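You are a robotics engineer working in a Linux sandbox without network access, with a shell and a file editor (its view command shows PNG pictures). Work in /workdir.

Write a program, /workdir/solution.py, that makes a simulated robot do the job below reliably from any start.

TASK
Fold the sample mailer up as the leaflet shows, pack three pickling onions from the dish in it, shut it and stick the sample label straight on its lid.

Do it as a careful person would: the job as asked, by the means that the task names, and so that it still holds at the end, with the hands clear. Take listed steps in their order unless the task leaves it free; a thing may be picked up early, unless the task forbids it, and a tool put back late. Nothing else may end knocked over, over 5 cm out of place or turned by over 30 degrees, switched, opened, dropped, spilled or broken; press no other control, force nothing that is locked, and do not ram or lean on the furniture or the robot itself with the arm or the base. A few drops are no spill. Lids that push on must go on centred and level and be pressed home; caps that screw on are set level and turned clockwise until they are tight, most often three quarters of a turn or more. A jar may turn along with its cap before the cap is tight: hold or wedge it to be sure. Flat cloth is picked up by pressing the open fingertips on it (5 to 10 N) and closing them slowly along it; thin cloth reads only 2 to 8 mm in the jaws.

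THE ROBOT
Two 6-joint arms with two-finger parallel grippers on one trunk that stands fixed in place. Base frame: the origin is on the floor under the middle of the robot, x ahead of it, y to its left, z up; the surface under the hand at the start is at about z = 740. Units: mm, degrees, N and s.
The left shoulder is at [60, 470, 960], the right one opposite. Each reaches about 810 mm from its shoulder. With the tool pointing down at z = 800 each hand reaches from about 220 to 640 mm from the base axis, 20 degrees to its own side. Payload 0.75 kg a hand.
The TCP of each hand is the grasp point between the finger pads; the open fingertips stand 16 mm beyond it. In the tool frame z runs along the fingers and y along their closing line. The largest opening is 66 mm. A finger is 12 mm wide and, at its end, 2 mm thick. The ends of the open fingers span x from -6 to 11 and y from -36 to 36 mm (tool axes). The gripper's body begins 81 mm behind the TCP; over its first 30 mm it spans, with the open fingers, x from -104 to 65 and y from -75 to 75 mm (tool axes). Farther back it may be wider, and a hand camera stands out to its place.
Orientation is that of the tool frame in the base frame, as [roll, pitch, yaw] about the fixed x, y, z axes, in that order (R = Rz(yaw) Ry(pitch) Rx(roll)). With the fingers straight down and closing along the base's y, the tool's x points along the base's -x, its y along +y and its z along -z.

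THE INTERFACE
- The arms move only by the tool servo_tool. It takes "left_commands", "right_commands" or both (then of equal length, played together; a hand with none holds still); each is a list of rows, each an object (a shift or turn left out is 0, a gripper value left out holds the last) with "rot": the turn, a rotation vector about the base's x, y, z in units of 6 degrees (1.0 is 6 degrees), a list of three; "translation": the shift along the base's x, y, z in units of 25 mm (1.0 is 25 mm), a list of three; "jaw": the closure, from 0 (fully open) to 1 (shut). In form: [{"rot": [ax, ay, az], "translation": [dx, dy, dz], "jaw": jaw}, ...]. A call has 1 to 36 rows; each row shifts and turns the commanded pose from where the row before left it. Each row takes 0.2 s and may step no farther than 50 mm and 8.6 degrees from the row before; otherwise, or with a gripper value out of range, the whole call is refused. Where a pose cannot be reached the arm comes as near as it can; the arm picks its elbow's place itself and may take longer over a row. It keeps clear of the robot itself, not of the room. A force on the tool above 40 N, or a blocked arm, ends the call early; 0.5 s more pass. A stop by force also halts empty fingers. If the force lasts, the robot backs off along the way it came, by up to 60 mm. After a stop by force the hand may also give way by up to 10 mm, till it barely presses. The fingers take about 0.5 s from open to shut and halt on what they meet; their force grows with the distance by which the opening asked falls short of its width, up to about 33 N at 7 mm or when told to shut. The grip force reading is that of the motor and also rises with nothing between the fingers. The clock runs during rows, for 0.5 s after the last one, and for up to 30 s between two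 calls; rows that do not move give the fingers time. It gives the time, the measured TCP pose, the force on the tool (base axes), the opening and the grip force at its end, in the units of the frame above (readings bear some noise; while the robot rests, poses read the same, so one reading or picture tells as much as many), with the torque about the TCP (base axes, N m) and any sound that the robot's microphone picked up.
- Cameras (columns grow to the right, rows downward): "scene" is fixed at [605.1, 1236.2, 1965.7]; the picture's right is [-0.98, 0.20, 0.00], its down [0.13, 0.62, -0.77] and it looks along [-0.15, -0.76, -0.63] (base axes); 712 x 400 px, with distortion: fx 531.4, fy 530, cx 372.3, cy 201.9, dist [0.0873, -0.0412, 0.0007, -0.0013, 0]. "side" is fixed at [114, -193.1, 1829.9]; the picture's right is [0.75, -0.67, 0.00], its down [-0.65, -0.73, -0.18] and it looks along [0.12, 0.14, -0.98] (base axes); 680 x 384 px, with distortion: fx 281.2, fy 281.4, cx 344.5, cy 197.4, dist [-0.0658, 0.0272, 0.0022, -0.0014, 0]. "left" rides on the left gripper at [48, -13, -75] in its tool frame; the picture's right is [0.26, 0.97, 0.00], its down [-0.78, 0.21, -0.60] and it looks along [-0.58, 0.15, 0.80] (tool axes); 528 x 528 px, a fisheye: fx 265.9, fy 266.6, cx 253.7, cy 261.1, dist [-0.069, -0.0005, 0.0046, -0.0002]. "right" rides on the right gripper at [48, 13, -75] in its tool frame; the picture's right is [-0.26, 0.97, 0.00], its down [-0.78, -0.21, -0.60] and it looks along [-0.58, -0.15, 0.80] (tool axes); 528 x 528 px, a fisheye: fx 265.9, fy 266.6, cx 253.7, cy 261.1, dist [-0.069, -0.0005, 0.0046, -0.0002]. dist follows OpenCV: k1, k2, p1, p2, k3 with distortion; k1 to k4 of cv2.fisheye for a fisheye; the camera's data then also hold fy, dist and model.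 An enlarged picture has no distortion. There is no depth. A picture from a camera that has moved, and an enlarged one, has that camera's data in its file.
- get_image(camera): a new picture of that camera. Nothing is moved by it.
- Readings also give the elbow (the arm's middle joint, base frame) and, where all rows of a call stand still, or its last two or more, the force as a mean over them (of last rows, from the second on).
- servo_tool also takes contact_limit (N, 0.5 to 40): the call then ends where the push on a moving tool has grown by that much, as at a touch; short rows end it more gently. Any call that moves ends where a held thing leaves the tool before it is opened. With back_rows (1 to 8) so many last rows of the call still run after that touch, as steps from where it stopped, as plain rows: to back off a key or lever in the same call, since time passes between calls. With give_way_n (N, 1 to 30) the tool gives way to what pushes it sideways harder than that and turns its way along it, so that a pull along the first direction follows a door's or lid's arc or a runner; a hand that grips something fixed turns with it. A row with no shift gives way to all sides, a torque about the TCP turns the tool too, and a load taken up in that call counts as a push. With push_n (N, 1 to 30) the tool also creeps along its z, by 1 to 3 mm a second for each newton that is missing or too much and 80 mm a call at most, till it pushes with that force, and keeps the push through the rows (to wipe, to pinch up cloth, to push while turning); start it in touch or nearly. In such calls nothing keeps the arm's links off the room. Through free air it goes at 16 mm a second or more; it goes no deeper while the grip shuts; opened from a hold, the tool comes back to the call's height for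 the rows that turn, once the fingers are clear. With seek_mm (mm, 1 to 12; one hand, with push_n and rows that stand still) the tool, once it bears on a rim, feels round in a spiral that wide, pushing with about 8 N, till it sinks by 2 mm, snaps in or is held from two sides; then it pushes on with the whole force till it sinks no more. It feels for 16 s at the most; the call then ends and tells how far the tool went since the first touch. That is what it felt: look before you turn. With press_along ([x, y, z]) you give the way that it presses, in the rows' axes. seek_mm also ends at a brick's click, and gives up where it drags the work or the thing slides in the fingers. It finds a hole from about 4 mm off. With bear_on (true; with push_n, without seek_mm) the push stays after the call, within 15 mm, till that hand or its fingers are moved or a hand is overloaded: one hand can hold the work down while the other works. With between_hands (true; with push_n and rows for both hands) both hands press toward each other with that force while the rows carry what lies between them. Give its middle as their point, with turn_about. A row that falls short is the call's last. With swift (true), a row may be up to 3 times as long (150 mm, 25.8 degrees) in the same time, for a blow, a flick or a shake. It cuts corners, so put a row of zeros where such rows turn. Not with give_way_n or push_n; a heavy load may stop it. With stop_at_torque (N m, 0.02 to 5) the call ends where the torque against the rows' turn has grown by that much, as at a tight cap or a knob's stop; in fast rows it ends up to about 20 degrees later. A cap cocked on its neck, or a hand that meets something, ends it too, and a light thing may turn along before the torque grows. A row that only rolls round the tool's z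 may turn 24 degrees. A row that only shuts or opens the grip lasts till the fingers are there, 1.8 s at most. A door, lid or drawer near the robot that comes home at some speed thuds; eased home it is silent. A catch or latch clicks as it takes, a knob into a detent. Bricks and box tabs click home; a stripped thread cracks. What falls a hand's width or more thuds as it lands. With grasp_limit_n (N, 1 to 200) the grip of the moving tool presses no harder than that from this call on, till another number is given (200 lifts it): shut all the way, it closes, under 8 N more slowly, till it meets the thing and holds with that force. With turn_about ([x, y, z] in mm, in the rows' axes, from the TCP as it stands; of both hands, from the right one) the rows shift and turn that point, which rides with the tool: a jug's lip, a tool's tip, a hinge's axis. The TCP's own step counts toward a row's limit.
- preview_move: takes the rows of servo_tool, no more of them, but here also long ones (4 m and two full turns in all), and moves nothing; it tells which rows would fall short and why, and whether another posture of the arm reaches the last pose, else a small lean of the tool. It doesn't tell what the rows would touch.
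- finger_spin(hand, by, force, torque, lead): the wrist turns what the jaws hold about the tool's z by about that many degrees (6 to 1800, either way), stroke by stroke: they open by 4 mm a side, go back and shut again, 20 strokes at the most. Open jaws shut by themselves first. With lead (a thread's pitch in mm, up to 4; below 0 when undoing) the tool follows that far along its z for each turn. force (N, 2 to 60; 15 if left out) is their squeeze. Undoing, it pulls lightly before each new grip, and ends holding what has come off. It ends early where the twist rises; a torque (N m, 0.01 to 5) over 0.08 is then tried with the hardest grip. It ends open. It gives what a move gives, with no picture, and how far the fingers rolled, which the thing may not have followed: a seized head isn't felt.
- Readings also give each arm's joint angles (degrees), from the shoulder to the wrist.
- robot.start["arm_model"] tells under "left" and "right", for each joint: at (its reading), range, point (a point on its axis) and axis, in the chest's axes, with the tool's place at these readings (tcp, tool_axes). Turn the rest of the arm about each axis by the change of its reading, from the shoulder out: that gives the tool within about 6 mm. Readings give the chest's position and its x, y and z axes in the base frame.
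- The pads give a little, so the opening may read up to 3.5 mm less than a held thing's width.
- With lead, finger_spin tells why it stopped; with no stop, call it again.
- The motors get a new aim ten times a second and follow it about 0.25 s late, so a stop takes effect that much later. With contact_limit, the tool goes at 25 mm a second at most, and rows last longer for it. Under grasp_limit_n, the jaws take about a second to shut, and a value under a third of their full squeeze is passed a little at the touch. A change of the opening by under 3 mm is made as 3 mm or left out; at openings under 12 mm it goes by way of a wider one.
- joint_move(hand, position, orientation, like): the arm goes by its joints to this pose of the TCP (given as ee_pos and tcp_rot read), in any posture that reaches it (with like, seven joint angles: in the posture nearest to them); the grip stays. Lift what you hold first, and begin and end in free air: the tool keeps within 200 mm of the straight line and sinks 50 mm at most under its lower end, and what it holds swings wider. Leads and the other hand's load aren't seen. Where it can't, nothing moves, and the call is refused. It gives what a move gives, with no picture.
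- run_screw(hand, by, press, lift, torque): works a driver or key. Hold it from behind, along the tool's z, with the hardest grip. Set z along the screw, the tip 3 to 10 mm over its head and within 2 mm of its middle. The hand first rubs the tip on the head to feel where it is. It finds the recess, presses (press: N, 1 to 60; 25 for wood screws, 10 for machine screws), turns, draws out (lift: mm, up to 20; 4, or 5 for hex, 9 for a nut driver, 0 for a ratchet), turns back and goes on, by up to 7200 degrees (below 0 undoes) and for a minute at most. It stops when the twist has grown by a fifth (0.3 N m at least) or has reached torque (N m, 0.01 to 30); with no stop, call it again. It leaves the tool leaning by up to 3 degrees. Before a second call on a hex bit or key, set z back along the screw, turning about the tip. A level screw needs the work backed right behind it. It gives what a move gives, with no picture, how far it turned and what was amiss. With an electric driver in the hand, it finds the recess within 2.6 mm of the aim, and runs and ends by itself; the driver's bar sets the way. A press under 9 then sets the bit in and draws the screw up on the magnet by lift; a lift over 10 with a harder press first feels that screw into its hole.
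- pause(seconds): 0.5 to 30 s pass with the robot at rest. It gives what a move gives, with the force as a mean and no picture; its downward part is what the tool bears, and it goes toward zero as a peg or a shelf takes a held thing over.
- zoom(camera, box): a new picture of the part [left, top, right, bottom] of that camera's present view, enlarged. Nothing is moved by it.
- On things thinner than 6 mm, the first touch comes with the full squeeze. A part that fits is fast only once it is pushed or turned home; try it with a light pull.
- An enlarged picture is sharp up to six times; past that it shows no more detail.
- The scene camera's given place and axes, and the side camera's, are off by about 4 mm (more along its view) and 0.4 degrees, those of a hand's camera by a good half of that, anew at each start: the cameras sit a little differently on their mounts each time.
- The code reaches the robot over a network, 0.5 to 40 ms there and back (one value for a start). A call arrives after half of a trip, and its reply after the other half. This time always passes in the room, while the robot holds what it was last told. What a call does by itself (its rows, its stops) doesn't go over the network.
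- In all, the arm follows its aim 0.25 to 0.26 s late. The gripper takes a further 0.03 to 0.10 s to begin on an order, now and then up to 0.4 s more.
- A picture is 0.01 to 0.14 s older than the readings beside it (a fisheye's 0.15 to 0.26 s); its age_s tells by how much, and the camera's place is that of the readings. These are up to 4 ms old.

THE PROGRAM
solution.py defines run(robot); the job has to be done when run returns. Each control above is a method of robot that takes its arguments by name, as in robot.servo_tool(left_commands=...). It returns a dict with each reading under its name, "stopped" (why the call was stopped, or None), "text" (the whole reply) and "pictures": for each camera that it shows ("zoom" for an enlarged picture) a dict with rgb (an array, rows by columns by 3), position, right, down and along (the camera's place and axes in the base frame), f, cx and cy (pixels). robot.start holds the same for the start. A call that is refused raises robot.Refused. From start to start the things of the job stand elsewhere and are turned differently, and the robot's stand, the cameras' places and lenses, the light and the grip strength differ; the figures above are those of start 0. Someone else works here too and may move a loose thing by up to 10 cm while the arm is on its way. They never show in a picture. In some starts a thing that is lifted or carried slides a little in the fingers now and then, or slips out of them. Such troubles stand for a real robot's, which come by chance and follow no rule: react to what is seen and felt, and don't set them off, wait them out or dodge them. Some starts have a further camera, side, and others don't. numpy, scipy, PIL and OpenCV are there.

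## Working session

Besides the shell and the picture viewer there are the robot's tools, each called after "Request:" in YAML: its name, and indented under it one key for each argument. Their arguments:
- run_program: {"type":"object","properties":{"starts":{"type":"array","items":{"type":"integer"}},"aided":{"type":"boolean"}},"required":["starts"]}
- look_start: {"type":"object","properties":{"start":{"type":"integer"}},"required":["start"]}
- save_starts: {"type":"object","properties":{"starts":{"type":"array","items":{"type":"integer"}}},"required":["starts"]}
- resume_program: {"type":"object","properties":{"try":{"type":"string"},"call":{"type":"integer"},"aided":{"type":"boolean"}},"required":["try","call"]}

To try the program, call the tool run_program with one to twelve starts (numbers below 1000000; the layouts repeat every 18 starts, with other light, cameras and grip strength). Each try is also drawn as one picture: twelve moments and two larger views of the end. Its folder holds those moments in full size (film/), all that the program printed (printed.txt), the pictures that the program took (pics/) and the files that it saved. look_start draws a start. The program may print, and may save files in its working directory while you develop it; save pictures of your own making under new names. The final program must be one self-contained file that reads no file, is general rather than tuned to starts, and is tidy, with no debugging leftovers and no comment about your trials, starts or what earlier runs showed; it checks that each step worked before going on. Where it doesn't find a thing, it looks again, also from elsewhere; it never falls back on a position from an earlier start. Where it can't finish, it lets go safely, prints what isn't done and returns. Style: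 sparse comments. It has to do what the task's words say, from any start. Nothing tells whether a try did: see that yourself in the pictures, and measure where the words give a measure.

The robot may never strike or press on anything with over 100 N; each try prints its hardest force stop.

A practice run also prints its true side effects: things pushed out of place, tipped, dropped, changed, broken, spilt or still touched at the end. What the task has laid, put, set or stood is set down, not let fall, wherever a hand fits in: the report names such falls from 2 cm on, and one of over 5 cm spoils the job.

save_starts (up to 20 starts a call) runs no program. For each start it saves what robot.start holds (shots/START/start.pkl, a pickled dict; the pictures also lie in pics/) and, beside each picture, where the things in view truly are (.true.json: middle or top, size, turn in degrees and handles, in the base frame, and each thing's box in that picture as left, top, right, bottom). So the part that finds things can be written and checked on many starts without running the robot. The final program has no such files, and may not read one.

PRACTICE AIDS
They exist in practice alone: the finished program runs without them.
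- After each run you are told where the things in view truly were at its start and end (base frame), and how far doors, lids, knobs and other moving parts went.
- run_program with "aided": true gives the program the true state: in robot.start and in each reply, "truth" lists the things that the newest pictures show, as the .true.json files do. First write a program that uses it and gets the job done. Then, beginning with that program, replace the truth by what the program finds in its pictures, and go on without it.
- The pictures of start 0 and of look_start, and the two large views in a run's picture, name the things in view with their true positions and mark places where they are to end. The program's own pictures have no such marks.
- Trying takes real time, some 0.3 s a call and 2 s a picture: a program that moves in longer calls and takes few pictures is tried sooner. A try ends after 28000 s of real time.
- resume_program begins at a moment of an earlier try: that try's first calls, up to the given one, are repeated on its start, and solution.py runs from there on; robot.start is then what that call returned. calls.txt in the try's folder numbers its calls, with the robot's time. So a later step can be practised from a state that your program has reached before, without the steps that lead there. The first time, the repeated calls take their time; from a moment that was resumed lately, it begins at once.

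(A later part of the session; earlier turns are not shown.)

View /workdir/v/a.png

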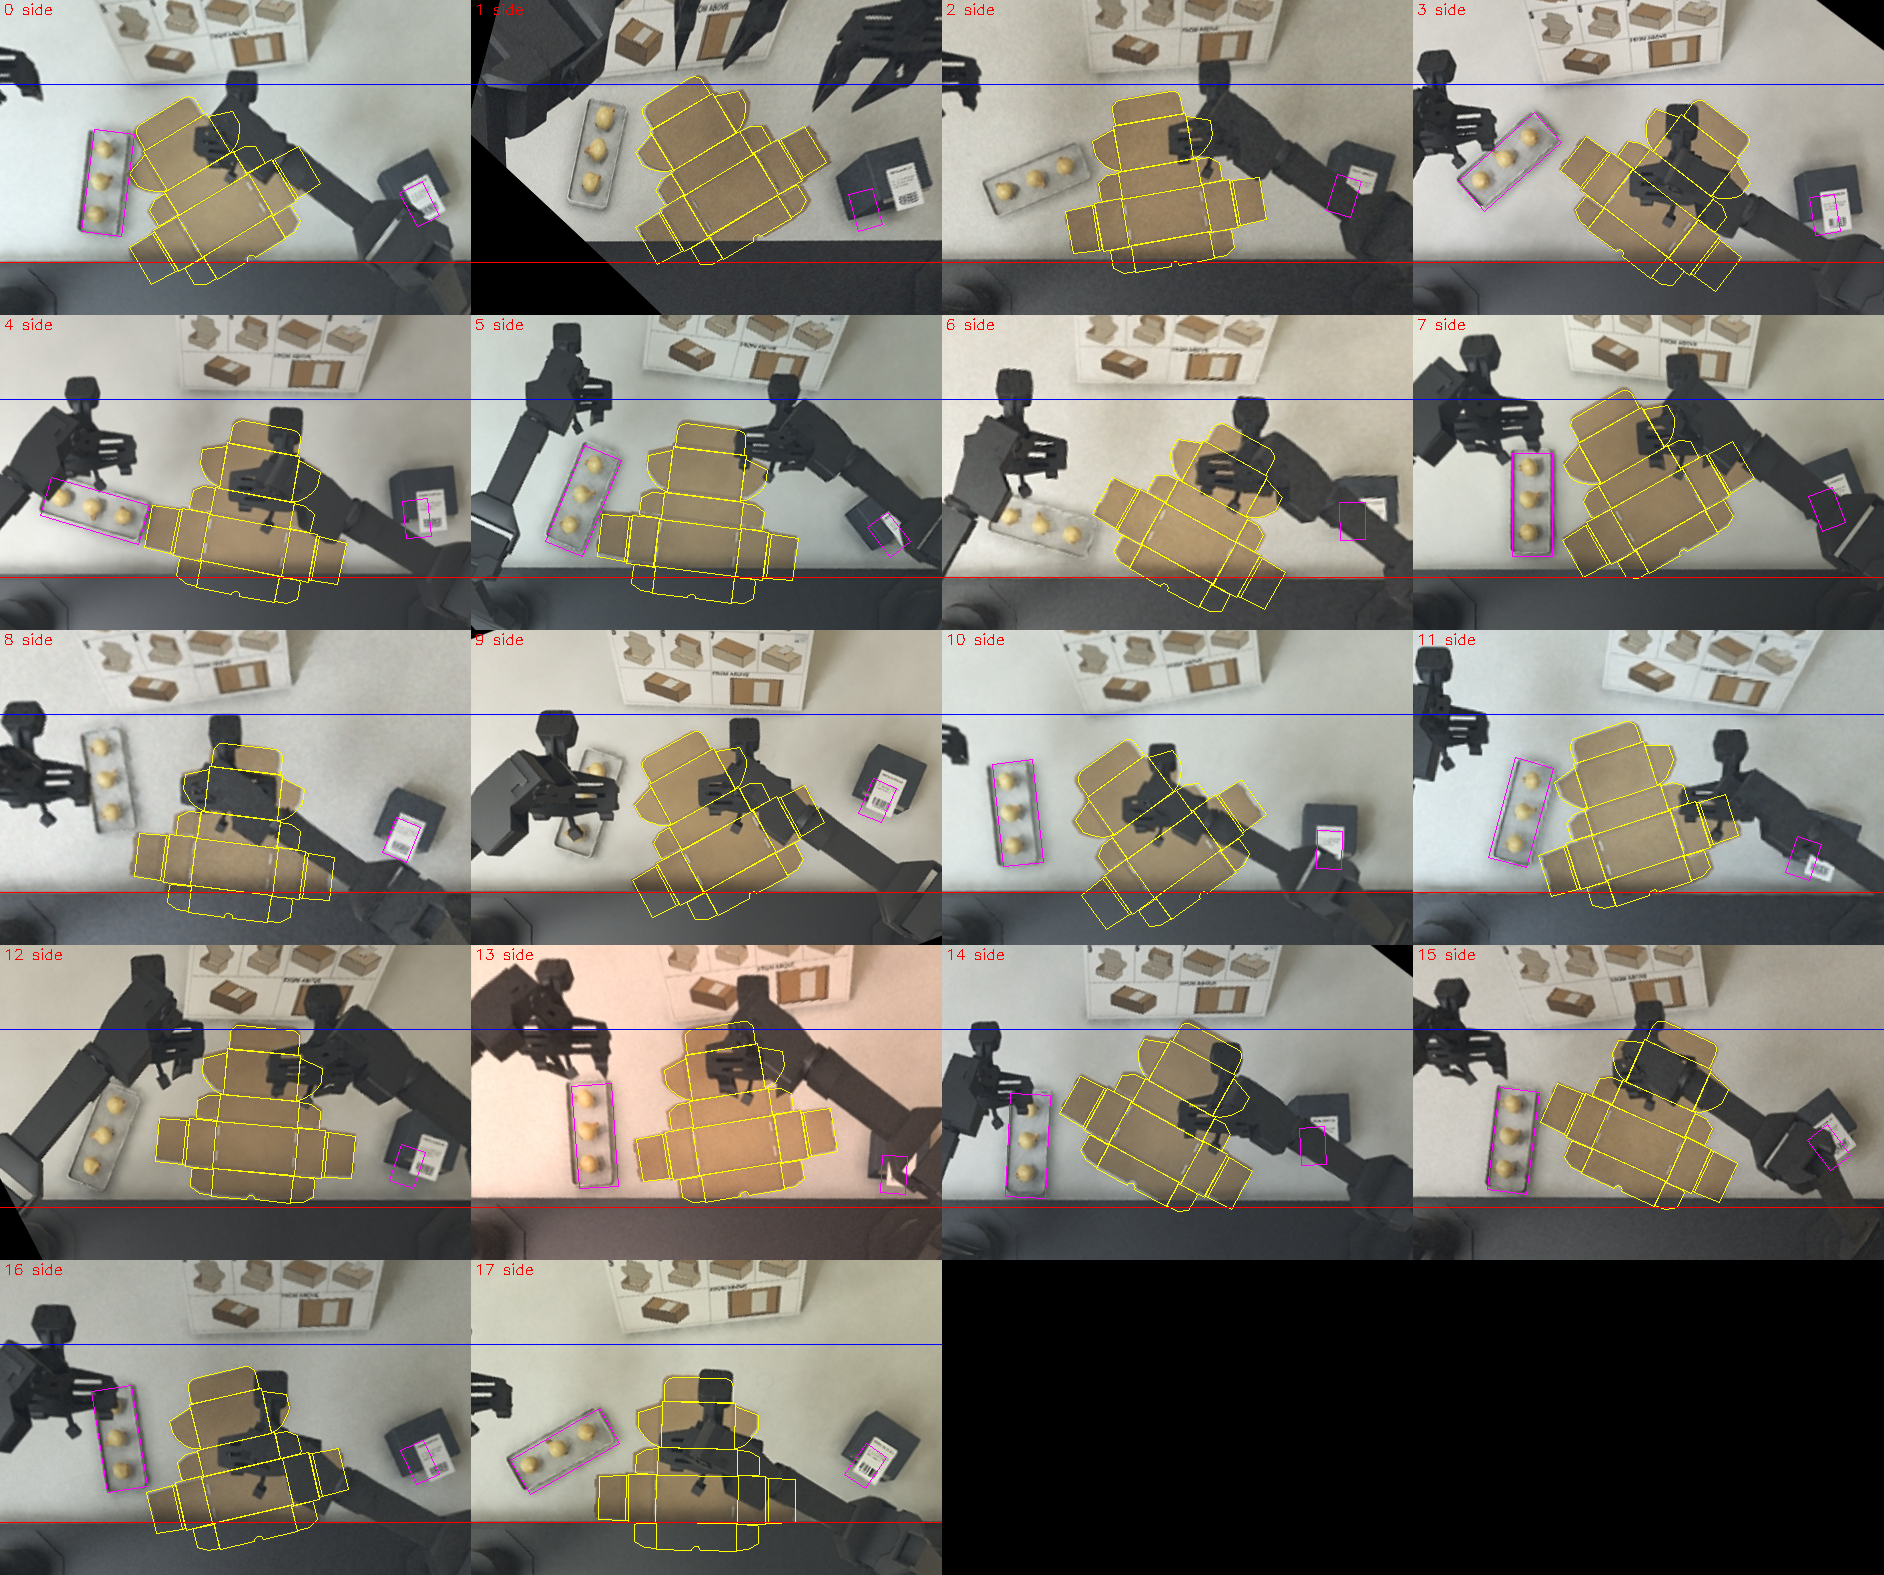

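```bash
cd /workdir; wc -l src/*.py exp/dev.py; cat mk.sh last.sh; cat src/a_head.py src/b_cam.py src/c_model.py
```

```text
   72 src/a_head.py
   68 src/b_cam.py
   87 src/c_model.py
  203 src/d_fit.py
  145 src/e_arm.py
  101 src/f_rig.py
   78 exp/dev.py
  754 total
#!/bin/bash
cd /workdir; cat src/*.py "$@" > solution.py; cat src/*.py > lib.py; python3 -c "import ast;ast.parse(open('solution.py').read())"
#!/bin/bash
cd /workdir; d=$(ls -dt runs/*/ | head -1); echo $d; cat $d/log.txt | cut -c1-${W:-260} | tail -${N:-60}; tail -8 $d/printed.txt
[ -d $d/snap ] && python3 mont.py v/a.png ${1:-3} ${2:-0.9} $d/snap/*.png
"""Fold the sample mailer, pack three onions in it, shut it and label it."""
import cv2
import numpy as np
from scipy import ndimage
from scipy.optimize import least_squares
from scipy.spatial.transform import Rotation, Slerp

TABLE = 740.0
X, Y, Z = np.eye(3)


class Failed(Exception):
    pass


class OutOfReach(Failed):
    pass


def vec(*a):
    return np.array(a, float)


def unit(v):
    v = np.asarray(v, float)
    return v / np.linalg.norm(v)


def turn(axis, degrees):
    return Rotation.from_rotvec(unit(axis) * np.radians(degrees)).as_matrix()


def rotvec(R):
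    return np.degrees(Rotation.from_matrix(R).as_rotvec())


def from_rotvec(v):
    return Rotation.from_rotvec(np.radians(v)).as_matrix()


def pose(R=np.eye(3), p=(0, 0, 0)):
    T = np.eye(4)
    T[:3, :3], T[:3, 3] = R, p
    return T


def apply(T, P):
    return np.asarray(P, float) @ T[:3, :3].T + T[:3, 3]


def inv(T):
    return pose(T[:3, :3].T, -T[:3, :3].T @ T[:3, 3])


def wrap(a):
    return (a + 180) % 360 - 180


def sin(a):
    return np.sin(np.radians(a))


def cos(a):
    return np.cos(np.radians(a))


def aim(z, x):
    """Tool axes with the fingers along z and the camera's side toward x."""
    z = unit(z)
    x = unit(x - np.dot(x, z) * z)
    return np.column_stack([x, np.cross(z, x), z])


class View:
    """A picture with its camera."""

    def __init__(self, picture):
        self.rgb = picture["rgb"]
        axes = np.column_stack([picture["right"], picture["down"], picture["along"]])
        self.T = pose(Rotation.from_matrix(axes).as_matrix(), picture["position"])
        self.f = vec(picture["f"], picture.get("fy", picture["f"]))
        self.c = vec(picture["cx"], picture["cy"])
        self.k = picture.get("dist")
        self.fisheye = picture.get("model") == "fisheye"

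    def project(self, P, T=None):
        q = apply(inv(self.T if T is None else T), P)
        x, y, z = q[..., 0], q[..., 1], q[..., 2]
        k = self.k
        if self.fisheye:
            r = np.hypot(x, y) + 1e-9
            t = np.minimum(np.arctan2(r, z), 1.6)
            s = t * t
            g = t * (1 + s * (k[0] + s * (k[1] + s * (k[2] + s * k[3])))) / r
            u, v = x * g, y * g
        else:
            z = np.maximum(z, 1e-3)
            u, v = np.clip(x / z, -1.8, 1.8), np.clip(y / z, -1.8, 1.8)
            if k is not None:
                s = u * u + v * v
                g = 1 + np.minimum(s, 2) * (k[0] + np.minimum(s, 2) * k[1])
                u, v = (u * g + 2 * k[2] * u * v + k[3] * (s + 2 * u * u),
                        v * g + k[2] * (s + 2 * v * v) + 2 * k[3] * u * v)
        return np.stack([u, v], -1) * self.f + self.c

    def rays(self, pixels, T=None):
        q = (np.asarray(pixels, float).reshape(-1, 2) - self.c) / self.f
        if self.fisheye:
            k, d = self.k, np.linalg.norm(q, axis=1) + 1e-9
            t = d.copy()
            for _ in range(12):
                s = t * t
                t = d / (1 + s * (k[0] + s * (k[1] + s * (k[2] + s * k[3]))))
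            r = np.column_stack([q * (np.sin(t) / d)[:, None], np.cos(t)])
        else:
            if self.k is not None:
                q = cv2.undistortPoints(q[:, None], np.eye(3), np.array(self.k, float))[:, 0]
            r = np.column_stack([q, np.ones(len(q))])
            r /= np.linalg.norm(r, axis=1)[:, None]
        return r @ (self.T if T is None else T)[:3, :3].T

    def on_level(self, pixels, z):
        r, o = self.rays(pixels), self.T[:3, 3]
        return o + r * ((z - o[2]) / r[:, 2])[:, None]

    def inside(self, uv, margin=3):
        h, w = self.rgb.shape[:2]
        ok = (uv[..., 0] > margin) & (uv[..., 0] < w - 1 - margin)
        ok &= (uv[..., 1] > margin) & (uv[..., 1] < h - 1 - margin)
        if self.fisheye:
            ok &= np.linalg.norm((uv - self.c) / self.f, axis=-1) < 0.98
        return ok


def sample(image, uv):
    uv = np.asarray(uv, np.float32)
    flat = uv.reshape(-1, uv.shape[-2], 2)
    out = cv2.remap(image, flat[..., 0], flat[..., 1], cv2.INTER_LINEAR)
    return out.reshape(uv.shape[:-1] + image.shape[2:])


CARD = 3.0


def blank_panels():
    """Panels of the flat blank: parent, a point on the crease, the way out, outline."""
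    def both(half):
        return half + [(-u, v) for u, v in half[::-1]]

    notch = [(10 * cos(a), -121.4 + 10 * sin(a)) for a in (0, 30, 60, 89)]
    panels = {
        "base": (None, (0, 0), (0, 1), both([(98.3, -56.5), (98.3, 56.5)])),
        "front": ("base", (0, -56.5), (0, -1), both(notch[::-1] + [(95, -121.4), (95, -56.5)])),
        "back": ("base", (0, 56.5), (0, 1), both([(95, 56.5), (95, 121.4)])),
        "lid": ("back", (0, 121.4), (0, 1), both([(87.3, 121.4), (87.3, 231.2)])),
        "tuck": ("lid", (0, 231.2), (0, 1), both(
            [(82.3, 231.2), (82.3, 268), (80.3, 277), (76, 283), (70, 287.5), (62, 289.3)])),
    }
    ear = [(95, 58.8), (143.5, 58.8), (147, 62), (147, 103), (123.5, 117.6), (95, 119)]
    wing = [(87.3, 123), (101.7, 126.7), (113.3, 133.7), (123.3, 143), (135, 156.3),
            (142.5, 170), (142.5, 203.5), (87.3, 223.3)]
    for s, side in ((1, "R"), (-1, "L")):
        for name, parent, u, outline in (
                ("outer", "base", 98.3, [(98.3, -57.7), (163.2, -57.7), (163.2, 57.7), (98.3, 57.7)]),
                ("top", "outer" + side, 163.2, [(163.2, -54), (170.1, -53.6), (170.1, 53.6), (163.2, 54)]),
                ("inner", "top" + side, 170.1, [(170.1, -53.6), (234.3, -50.7), (234.3, 50.7), (170.1, 53.6)]),
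                ("backear", "back", 95, ear),
                ("frontear", "front", 95, [(a, -b) for a, b in ear[::-1]]),
                ("wing", "lid", 87.3, wing)):
            panels[name + side] = (parent, (s * u, 0), (s, 0), [(s * a, b) for a, b in outline[::s]])
    return panels


PANELS = blank_panels()
CREASES = list(PANELS)[1:]


def panel_frames(angles):
    """Where each panel lies in the mailer's frame (u right, v back, w up from the table)."""
    frames = {"base": pose(p=(0, 0, CARD / 2))}
    for name in CREASES:
        parent, at, out, _ = PANELS[name]
        c, s = cos(angles.get(name, 0)), sin(angles.get(name, 0))
        d, p = vec(*out, 0), vec(*at, 0)
        R = np.eye(3) + (c - 1) * (np.outer(d, d) + np.outer(Z, Z)) + s * (np.outer(Z, d) - np.outer(d, Z))
        frames[name] = frames[parent] @ pose(R, p - R @ p)
    return frames


def in_outline(name, q, margin=0.0):
    mask = OUTLINE_DEPTH[name]
    i = np.clip(np.rint(q[..., 1] + 130).astype(int), 0, mask.shape[0] - 1)
    j = np.clip(np.rint(q[..., 0] + 245).astype(int), 0, mask.shape[1] - 1)
    return mask[i, j] > margin


def outline_depth(outline):
    mask = np.zeros((430, 490), np.uint8)
    cv2.fillPoly(mask, [np.rint((np.array(outline) + (245, 130)) * 16).astype(np.int32)], 1, shift=4)
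    return (ndimage.distance_transform_edt(mask) - ndimage.distance_transform_edt(1 - mask)).astype(np.float32)


OUTLINE_DEPTH = {name: outline_depth(p[3]) for name, p in PANELS.items()}


def edge_points(step=5.0):
    """Points along the panels' borders: panel, place, outward normal, and the panel beyond, if any."""
    rows = []
    for k, (name, (parent, _, _, outline)) in enumerate(PANELS.items()):
        outline = np.array(outline, float)
        joined = [n for n, p in PANELS.items() if p[0] == name or n == parent]
        for a, b in zip(outline, np.roll(outline, -1, 0)):
            length = np.linalg.norm(b - a)
            if length < 4.5:
                continue
            n = vec(b[1] - a[1], a[0] - b[0]) / length
            count = max(1, int(length / step))
            for t in (np.arange(count) + 0.5) / count:
                p = a + t * (b - a)
                beyond = [list(PANELS).index(m) for m in joined if in_outline(m, p + 2 * n)]
                rows.append((k, *p, 0, *n, 0, beyond[0] if beyond else -1))
    rows = np.array(rows)
    return rows[:, 0].astype(int), rows[:, 1:4], rows[:, 4:7], rows[:, 7].astype(int)


EDGE_PANEL, EDGE_AT, EDGE_OUT, EDGE_BEYOND = edge_points()
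```

```bash
cd /workdir; cat src/d_fit.py src/e_arm.py
```

```text
class Shot(View):
    """A view prepared for finding card in it, with what is known of its camera's error."""

    def __init__(self, picture, source=None, sigma=(0.7, 0.2)):
        super().__init__(picture)
        self.given, self.source, self.sigma = self.T, source, np.repeat(sigma, 3)
        self.state = source.state() if source else None
        self.place()
        self.balance()

    def place(self):
        """Puts the camera where the calibration of its source says."""
        self.start, self.pivot, self.basis = self.given, self.given[:3, 3], None
        if self.source:
            self.start, self.pivot, self.basis = self.source.camera(self.given, self.state)
        self.T, self.error = self.start, np.zeros(6)

    def balance(self):
        grid = np.mgrid[190:620:8, -480:480:8, TABLE:TABLE + 1].reshape(3, -1).T
        uv = self.project(grid)
        rgb = cv2.GaussianBlur(self.rgb.astype(np.float32), (0, 0), 0.7)
        seen = sample(rgb, uv[None])[0][self.inside(uv)]
        if len(seen) < 30:
            seen = rgb[::8, ::8].reshape(-1, 3)
        seen = seen[seen[:, 2] >= np.percentile(seen[:, 2], 97) * 0.75]
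        self.colour = c = rgb / np.maximum(np.median(seen, 0), 1)
        self.light = c.mean(2)
        self.warm = c[..., 0] - c[..., 2]
        soft = cv2.GaussianBlur(c, (0, 0), 0.8)
        self.ratio = 2 * (soft[..., 0] - soft[..., 2]) / (soft[..., 0] + soft[..., 2] + 0.08)
        self.card = np.clip((self.ratio - 0.2) / 0.16, 0, 1)
        self.clear = (1 - self.card) * np.clip((self.light - 0.33) / 0.12, 0, 1)

    def moved(self, error):
        R = from_rotvec(error[3:])
        return pose(R, self.pivot + error[:3] - R @ self.pivot) @ self.start


class Mailer:
    """Where the mailer stands and how far each crease is folded."""

    def __init__(self, x, y, yaw, angles=None):
        self.place = vec(x, y, yaw)
        self.angles = dict.fromkeys(CREASES, 0.0)
        self.angles.update(angles or {})

    def copy(self):
        return Mailer(*self.place, self.angles)

    @property
    def T(self):
        return pose(turn(Z, self.place[2]), (*self.place[:2], TABLE))

    def frames(self):
        T = self.T
        return np.array([T @ F for F in panel_frames(self.angles).values()])


def first_hit(frames, origin, points, skip):
    """For each line of sight, the nearest panel crossed and how far along (1 is at the point)."""
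    near, which = np.full(len(points), np.inf), np.full(len(points), -1)
    for k, name in enumerate(PANELS):
        to_panel = inv(frames[k])
        o = apply(to_panel, origin)
        d = apply(to_panel, points) - o
        t = -o[2] / np.where(np.abs(d[:, 2]) < 1e-9, 1e-9, d[:, 2])
        hit = (t > 0) & (t < near) & (skip != k) & in_outline(name, o + d * t[:, None])
        near[hit], which[hit] = t[hit], k
    return near, which


def visible_edges(shot, frames):
    """Model edges in view: panel, point on it, pixel, pixel normal, whether on the outline."""
    eye = shot.T[:3, 3]
    facing = np.einsum("ki,ki->k", frames[:, :3, 2], eye - frames[:, :3, 3])
    F = frames[EDGE_PANEL]
    local = EDGE_AT + np.outer(np.sign(facing)[EDGE_PANEL] * CARD / 2, Z)
    crease = EDGE_BEYOND >= 0
    local[crease] += EDGE_OUT[crease] * 1.0
    P = np.einsum("kij,kj->ki", F[:, :3, :3], local) + F[:, :3, 3]
    out = np.einsum("kij,kj->ki", F[:, :3, :3], EDGE_OUT)
    along = np.cross(F[:, :3, 2], out)
    uv = shot.project(P)
    t = shot.project(P + along * 0.5) - uv
    n = np.column_stack([t[:, 1], -t[:, 0]]) / (np.linalg.norm(t, axis=1)[:, None] + 1e-9)
    spread = np.einsum("ki,ki->k", n, shot.project(P + out) - uv)
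    n *= np.sign(spread)[:, None]
    distance = np.linalg.norm(P - eye, axis=1)
    near, _ = first_hit(frames, eye, P - out * 2, EDGE_PANEL)
    ok = shot.inside(uv, 6) & ((1 - near) * distance < 4) & (np.abs(spread) > 0.1)
    ok &= np.abs(facing[EDGE_PANEL]) / distance > 0.12
    beside = eye + shot.rays(uv + n * 5) * distance[:, None]
    near, behind = first_hit(frames, eye, beside, EDGE_PANEL)
    near2, _ = first_hit(frames, eye, eye + shot.rays(uv + n * 2.5) * distance[:, None], EDGE_PANEL)
    outline = (behind < 0) & ~np.isfinite(near2)
    bent = np.einsum("ki,ki->k", F[:, :3, 2], frames[behind][:, :3, 2]) < 0.9
    gap = np.abs(np.einsum("ki,ki->k", frames[behind][:, :3, 2], P - frames[behind][:, :3, 3]))
    inner = (behind >= 0) & ((gap > 7) | (crease & bent & (behind == EDGE_BEYOND)))
    outline &= ~crease | (np.einsum("ki,ki->k", F[:, :3, 2], frames[EDGE_BEYOND][:, :3, 2]) < 0.9)
    ok &= outline | inner
    return EDGE_PANEL[ok], local[ok], uv[ok], n[ok], outline[ok]


def find_edges(shot, uv, n, outline, reach):
    """How far along each normal the edge shows in the picture, and how surely."""
    d = np.arange(-reach - 7, reach + 8)
    side = np.column_stack([-n[:, 1], n[:, 0]])
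    line = uv[:, None] + n[:, None] * d[None, :, None]
    valid = shot.inside(line, 1)
    stack = np.dstack([shot.card, shot.clear, shot.warm, np.log(shot.colour[..., 0] + 0.05)])
    profile = sum(sample(stack, line + side[:, None] * k) for k in (-1.5, 0, 1.5)) / 3
    card, clear, warm, red = np.moveaxis(profile, -1, 0)

    def window(a, first, last):
        return sum(np.roll(a, -k, 1) for k in range(first, last + 1)) / (last - first + 1)

    fall = (np.roll(warm, 1, 1) - np.roll(warm, -1, 1)) / (window(warm, -4, -2).clip(0.03) + 0.02)
    rim = window(card * valid, -4, -2) * window(clear * valid, 3, 5) * np.clip(fall, 0, 1) / 0.4
    step = np.abs(np.roll(red, 1, 1) - np.roll(red, -1, 1))
    fold = window(card * valid, -5, -2) * window(card * valid, 2, 5) * np.clip(step / 0.16, 0, 1.5) * 0.7
    score = np.where(outline[:, None], rim, fold)[:, 6:-6]
    d = d[6:-6]
    best = np.argmax(np.minimum(score[:, 1:-1], 1) * (1 - 0.5 * (d[1:-1] / (reach + 1.0)) ** 2)
                     + 0.01 * score[:, 1:-1], 1) + 1
    k = np.arange(len(uv))
    for _ in range(2):
        best = np.clip(best + np.argmax([score[k, best + j] for j in (-1, 0, 1)], 0) - 1, 1, len(d) - 2)
    a, b, c = score[k, best - 1], score[k, best], score[k, best + 1]
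    shift = np.clip(0.5 * (c - a) / np.maximum(2 * b - a - c, 1e-6), -0.5, 0.5)
    weight = np.clip((b - 0.25) / 0.35, 0, 1) * np.where(outline, 1, 0.5)
    return d[best] + shift, weight


def fit(mailer, shots, place_sigma=(5, 5, 2), free=None, reaches=(24, 14, 8, 4, 3), learn=False):
    """Moves the model and the cameras till the edges match. free: crease -> doubt in degrees."""
    free = free or {}
    names = list(free)
    count = 3 + len(names)
    prior = np.r_[mailer.place, [mailer.angles[c] for c in names], np.zeros(6 * len(shots))]
    sigma = np.concatenate([place_sigma, list(free.values())] + [s.sigma for s in shots])
    spread = np.diag(sigma ** 2.0)
    bases = {}
    for i, shot in enumerate(shots):
        if shot.source:
            B = bases.setdefault(shot.source, np.zeros((len(sigma), shot.basis.shape[1])))
            B[count + 6 * i:count + 6 * i + 6] = shot.basis
    for source, B in bases.items():
        spread += B @ source.spread @ B.T
    stiffness = np.linalg.inv(spread)
    x = np.concatenate([prior[:count]] + [s.error for s in shots])

    def model(x):
        return Mailer(*x[:3], {**mailer.angles, **dict(zip(names, x[3:count]))})

    def world(frames, panel, local):
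        F = frames[panel]
        return np.einsum("kij,kj->ki", F[:, :3, :3], local) + F[:, :3, 3]

    for reach in reaches:
        frames = model(x).frames()
        nudged = [model(x + 0.05 * e).frames() for e in np.eye(len(x))[:count]]
        rows = []
        for i, shot in enumerate(shots):
            mine = slice(count + 6 * i, count + 6 * i + 6)
            shot.T = shot.moved(x[mine])
            panel, local, uv, n, outline = visible_edges(shot, frames)
            shot.matches = None
            if not len(uv):
                continue
            d, w = find_edges(shot, uv, n, outline, reach)
            J = np.zeros((len(uv), len(x)))
            for j in range(count):
                J[:, j] = np.sum(n * (shot.project(world(nudged[j], panel, local)) - uv), 1) / 0.05
            P = world(frames, panel, local)
            for j, e in enumerate(np.eye(6)):
                J[:, mine.start + j] = np.sum(n * (shot.project(P, shot.moved(x[mine] + 0.05 * e)) - uv), 1) / 0.05
            shot.matches = (uv, n, d, w, outline, panel)
            rows.append((J, d, w))
        if not rows:
            break
        J, d, w = (np.concatenate(a) for a in zip(*rows))
        step = np.zeros(len(x))
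        for scale in (0.6, 0.4, 0.25, 0.25):
            scale = max(reach * scale, 1.0)
            W = w / (1 + ((d - J @ step) / scale) ** 2) ** 2 / (9 + 2 * scale ** 2)
            H = J.T @ (J * W[:, None]) + stiffness
            step = np.linalg.solve(H, J.T @ (W * d) + stiffness @ (prior - x))
        x = x + step
    found = model(x)
    found.doubt = dict(zip(["x", "y", "yaw"] + names, np.sqrt(np.diag(np.linalg.inv(H))))) if rows else {}
    found.support = float(np.sum(w * (np.abs(d - J @ step) < 1.5))) if rows else 0.0
    found.cost = float((x - prior) @ stiffness @ (x - prior))
    for i, shot in enumerate(shots):
        shot.error = x[count + 6 * i:count + 6 * i + 6]
        shot.T = shot.moved(shot.error)
    if learn and rows:
        for source, B in bases.items():
            gain = source.spread @ B.T @ stiffness
            source.errors = source.errors + gain @ (x - prior)
            source.spread = source.spread - gain @ (spread - np.linalg.inv(H)) @ gain.T
    return found


JOINTS = (0, 1, 3, 4, 5, 6)
STIFFNESS = vec(1.3, 4.0, 4.5, 0.7, 2.6, 0.15)  # N m a degree


class FixedCamera:
    """A room camera's error of place and aim."""

    def __init__(self):
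        self.errors = np.zeros(6)
        self.spread = np.diag(np.repeat([5.0, 0.4], 3) ** 2)

    def state(self):
        return None

    def camera(self, given, state):
        T = shifted(given, self.errors)
        return T, T[:3, 3], np.eye(6)


class Hand:
    """One arm: its readings, its last command, and the model of where it truly is."""

    def __init__(self, name, start):
        self.name, self.side = name, 1 if name == "left" else -1
        model = start["arm_model"][name]
        chest = vec(*start["chest position"])
        self.at = np.array(model["at"])[list(JOINTS)]
        self.range = np.array(model["range"])[list(JOINTS)]
        self.points = np.array(model["point"])[list(JOINTS)] + chest
        self.axes = np.array([unit(model["axis"][j]) for j in JOINTS])
        axes = Rotation.from_matrix(np.array(model["tool_axes"]).T).as_matrix()
        self.home = pose(axes, model["tcp"] + chest)
        self.update(start)
        self.jaw, self.push = 0.0, np.zeros(3)
        self.goal, self.bend, self.lean = self.q.copy(), np.zeros(6), np.zeros(6)
        # A joint rests short of its command: by its play in the way it last went, and by its sag.
        self.lag = vec(0.18, 0.7, 0.4, 0.16, 0.18, 0.12, 0.66, 0.53, 0.38, 0.38, 0.2, 0.7, 0.4)
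        self.lag_spread = np.diag(np.r_[2, 2, 3, 0.8, 0.5, 0.2, 0.03 + 0.12 * self.lag] ** 2)
        self.command = self.chain(self.q + self.lag_terms(self.q) @ self.lag)[0]
        # Joint offsets, then the shift and turn of the camera on its mount.
        self.errors = np.zeros(12)
        self.spread = np.diag(vec(0.6, 0.8, 0.8, 2.5, 2.5, 3.5, 2.5, 2.5, 2.5, 0.25, 0.25, 0.25) ** 2)
        self.local = np.zeros(6)

    def update(self, reply):
        n = self.name
        R = Rotation.from_euler("xyz", reply[n + "_tcp_rot"], degrees=True).as_matrix()
        self.read = pose(R, reply[n + "_ee_pos"])
        self.q = np.array(reply[n + "_joint angles"], float)[list(JOINTS)]
        self.force = vec(*reply[n + "_ft_force"])
        self.width = reply[n + "_gripper_width"]

    def lag_terms(self, q):
        T, axes, points = self.chain(q)
        weight = T[:3, 3] - 120 * T[:3, 2]
        levers = ((1, (weight - points[1]) / 400), (2, (weight - points[2]) / 300),
                  (1, (points[2] - points[1]) / 300), (3, T[:3, 2]), (4, T[:3, 2]))
        A = np.hstack([np.diag(self.lean), np.zeros((6, 7))])
        for k, (j, lever) in enumerate(levers):
            A[j, 6 + k] = axes[j] @ np.cross(lever, Z)
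        for j in (1, 2):
            A[j, 10 + j] = self.lean[j] * (abs(A[j, 5 + j]) - 1)
        return A

    def learn_lag(self, drift):
        """Refines the lag, and where the command really lies, from a hand at rest in free air."""
        J, P = self.jacobian(self.q)[1], self.lag_spread
        P[:3, :3] += np.eye(3) * drift ** 2
        H = np.hstack([-np.eye(6), J @ self.lag_terms(self.q)])
        H[3:, 3:6] = -self.read[:3, :3]
        noise = J @ np.diag((0.25 + self.lag[:6] * (1 - np.abs(self.lean))) ** 2) @ J.T + 0.01 * np.eye(6)
        gain = P @ H.T @ np.linalg.inv(H @ P @ H.T + noise)
        step = gain @ (difference(self.command, self.read) - H[:, 6:] @ self.lag)
        self.lag_spread = P - gain @ H @ P
        self.lag = self.lag + step[6:]
        self.command = shifted(self.command, np.r_[step[:3], self.read[:3, :3] @ step[3:6]])

    def chain(self, q):
        """Tool pose, and each joint's axis and point, at these joint angles."""
        T, axes, points = np.eye(4), [], []
        turns = Rotation.from_rotvec(self.axes * np.radians(q - self.at)[:, None]).as_matrix()
        for R, a, p in zip(turns, self.axes, self.points):
            axes.append(T[:3, :3] @ a)
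            points.append(apply(T, p))
            T = T @ pose(R, p - R @ p)
        return T @ self.home, np.array(axes), np.array(points)

    def jacobian(self, q):
        T, axes, points = self.chain(q)
        return T, np.vstack([np.radians(np.cross(axes, T[:3, 3] - points)).T, axes.T])

    def state(self):
        return self.q.copy(), self.read.copy()

    def corrected(self, q, read):
        return self.chain(q + self.errors[:6])[0] @ inv(self.chain(q)[0]) @ read

    def camera(self, given, state):
        """True camera pose, the TCP, and how both change with each calibration error."""
        tool = self.corrected(*state)
        T = tool @ shifted(np.eye(4), self.errors[6:]) @ inv(state[1]) @ given
        J = self.jacobian(state[0] + self.errors[:6])[1]
        return T, tool[:3, 3], np.hstack([J, np.kron(np.eye(2), tool[:3, :3])])

    @property
    def T(self):
        """Where the tool truly is."""
        return shifted(self.corrected(self.q, self.read), self.local)

    @property
    def aimed(self):
        """Where the tool is meant to be."""
        return shifted(self.chain(self.goal + self.errors[:6])[0], self.local)

    def deflection(self, q, force):
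        return np.degrees(self.jacobian(q)[1][:3].T @ force) / 1000 / STIFFNESS

    def solve(self, target, q, offset=0.0):
        """Joint angles near q that give this pose, and by how much they miss it."""
        scale = vec(1, 1, 1, 3, 3, 3)
        for _ in range(30):
            T, J = self.jacobian(q)
            e = difference(target, T) * scale
            if np.abs(e).max() < 0.05:
                break
            J = J * scale[:, None]
            step = np.linalg.solve(J.T @ J + 0.01 * np.eye(6), J.T @ e)
            q = np.clip(q + step / max(1, np.abs(step).max() / 15), *(self.range.T + [[3], [-3]] + offset))
        return q, np.abs(e).max()


def difference(A, B):
    return np.r_[A[:3, 3] - B[:3, 3], rotvec(A[:3, :3] @ B[:3, :3].T)]


def shifted(T, d):
    d = np.asarray(d, float)
    R = T[:3, :3] if len(d) == 3 else from_rotvec(d[3:]) @ T[:3, :3]
    return pose(R, T[:3, 3] + d[:3])


def between(A, B, t):
    return shifted(A, difference(B, A) * t)
```

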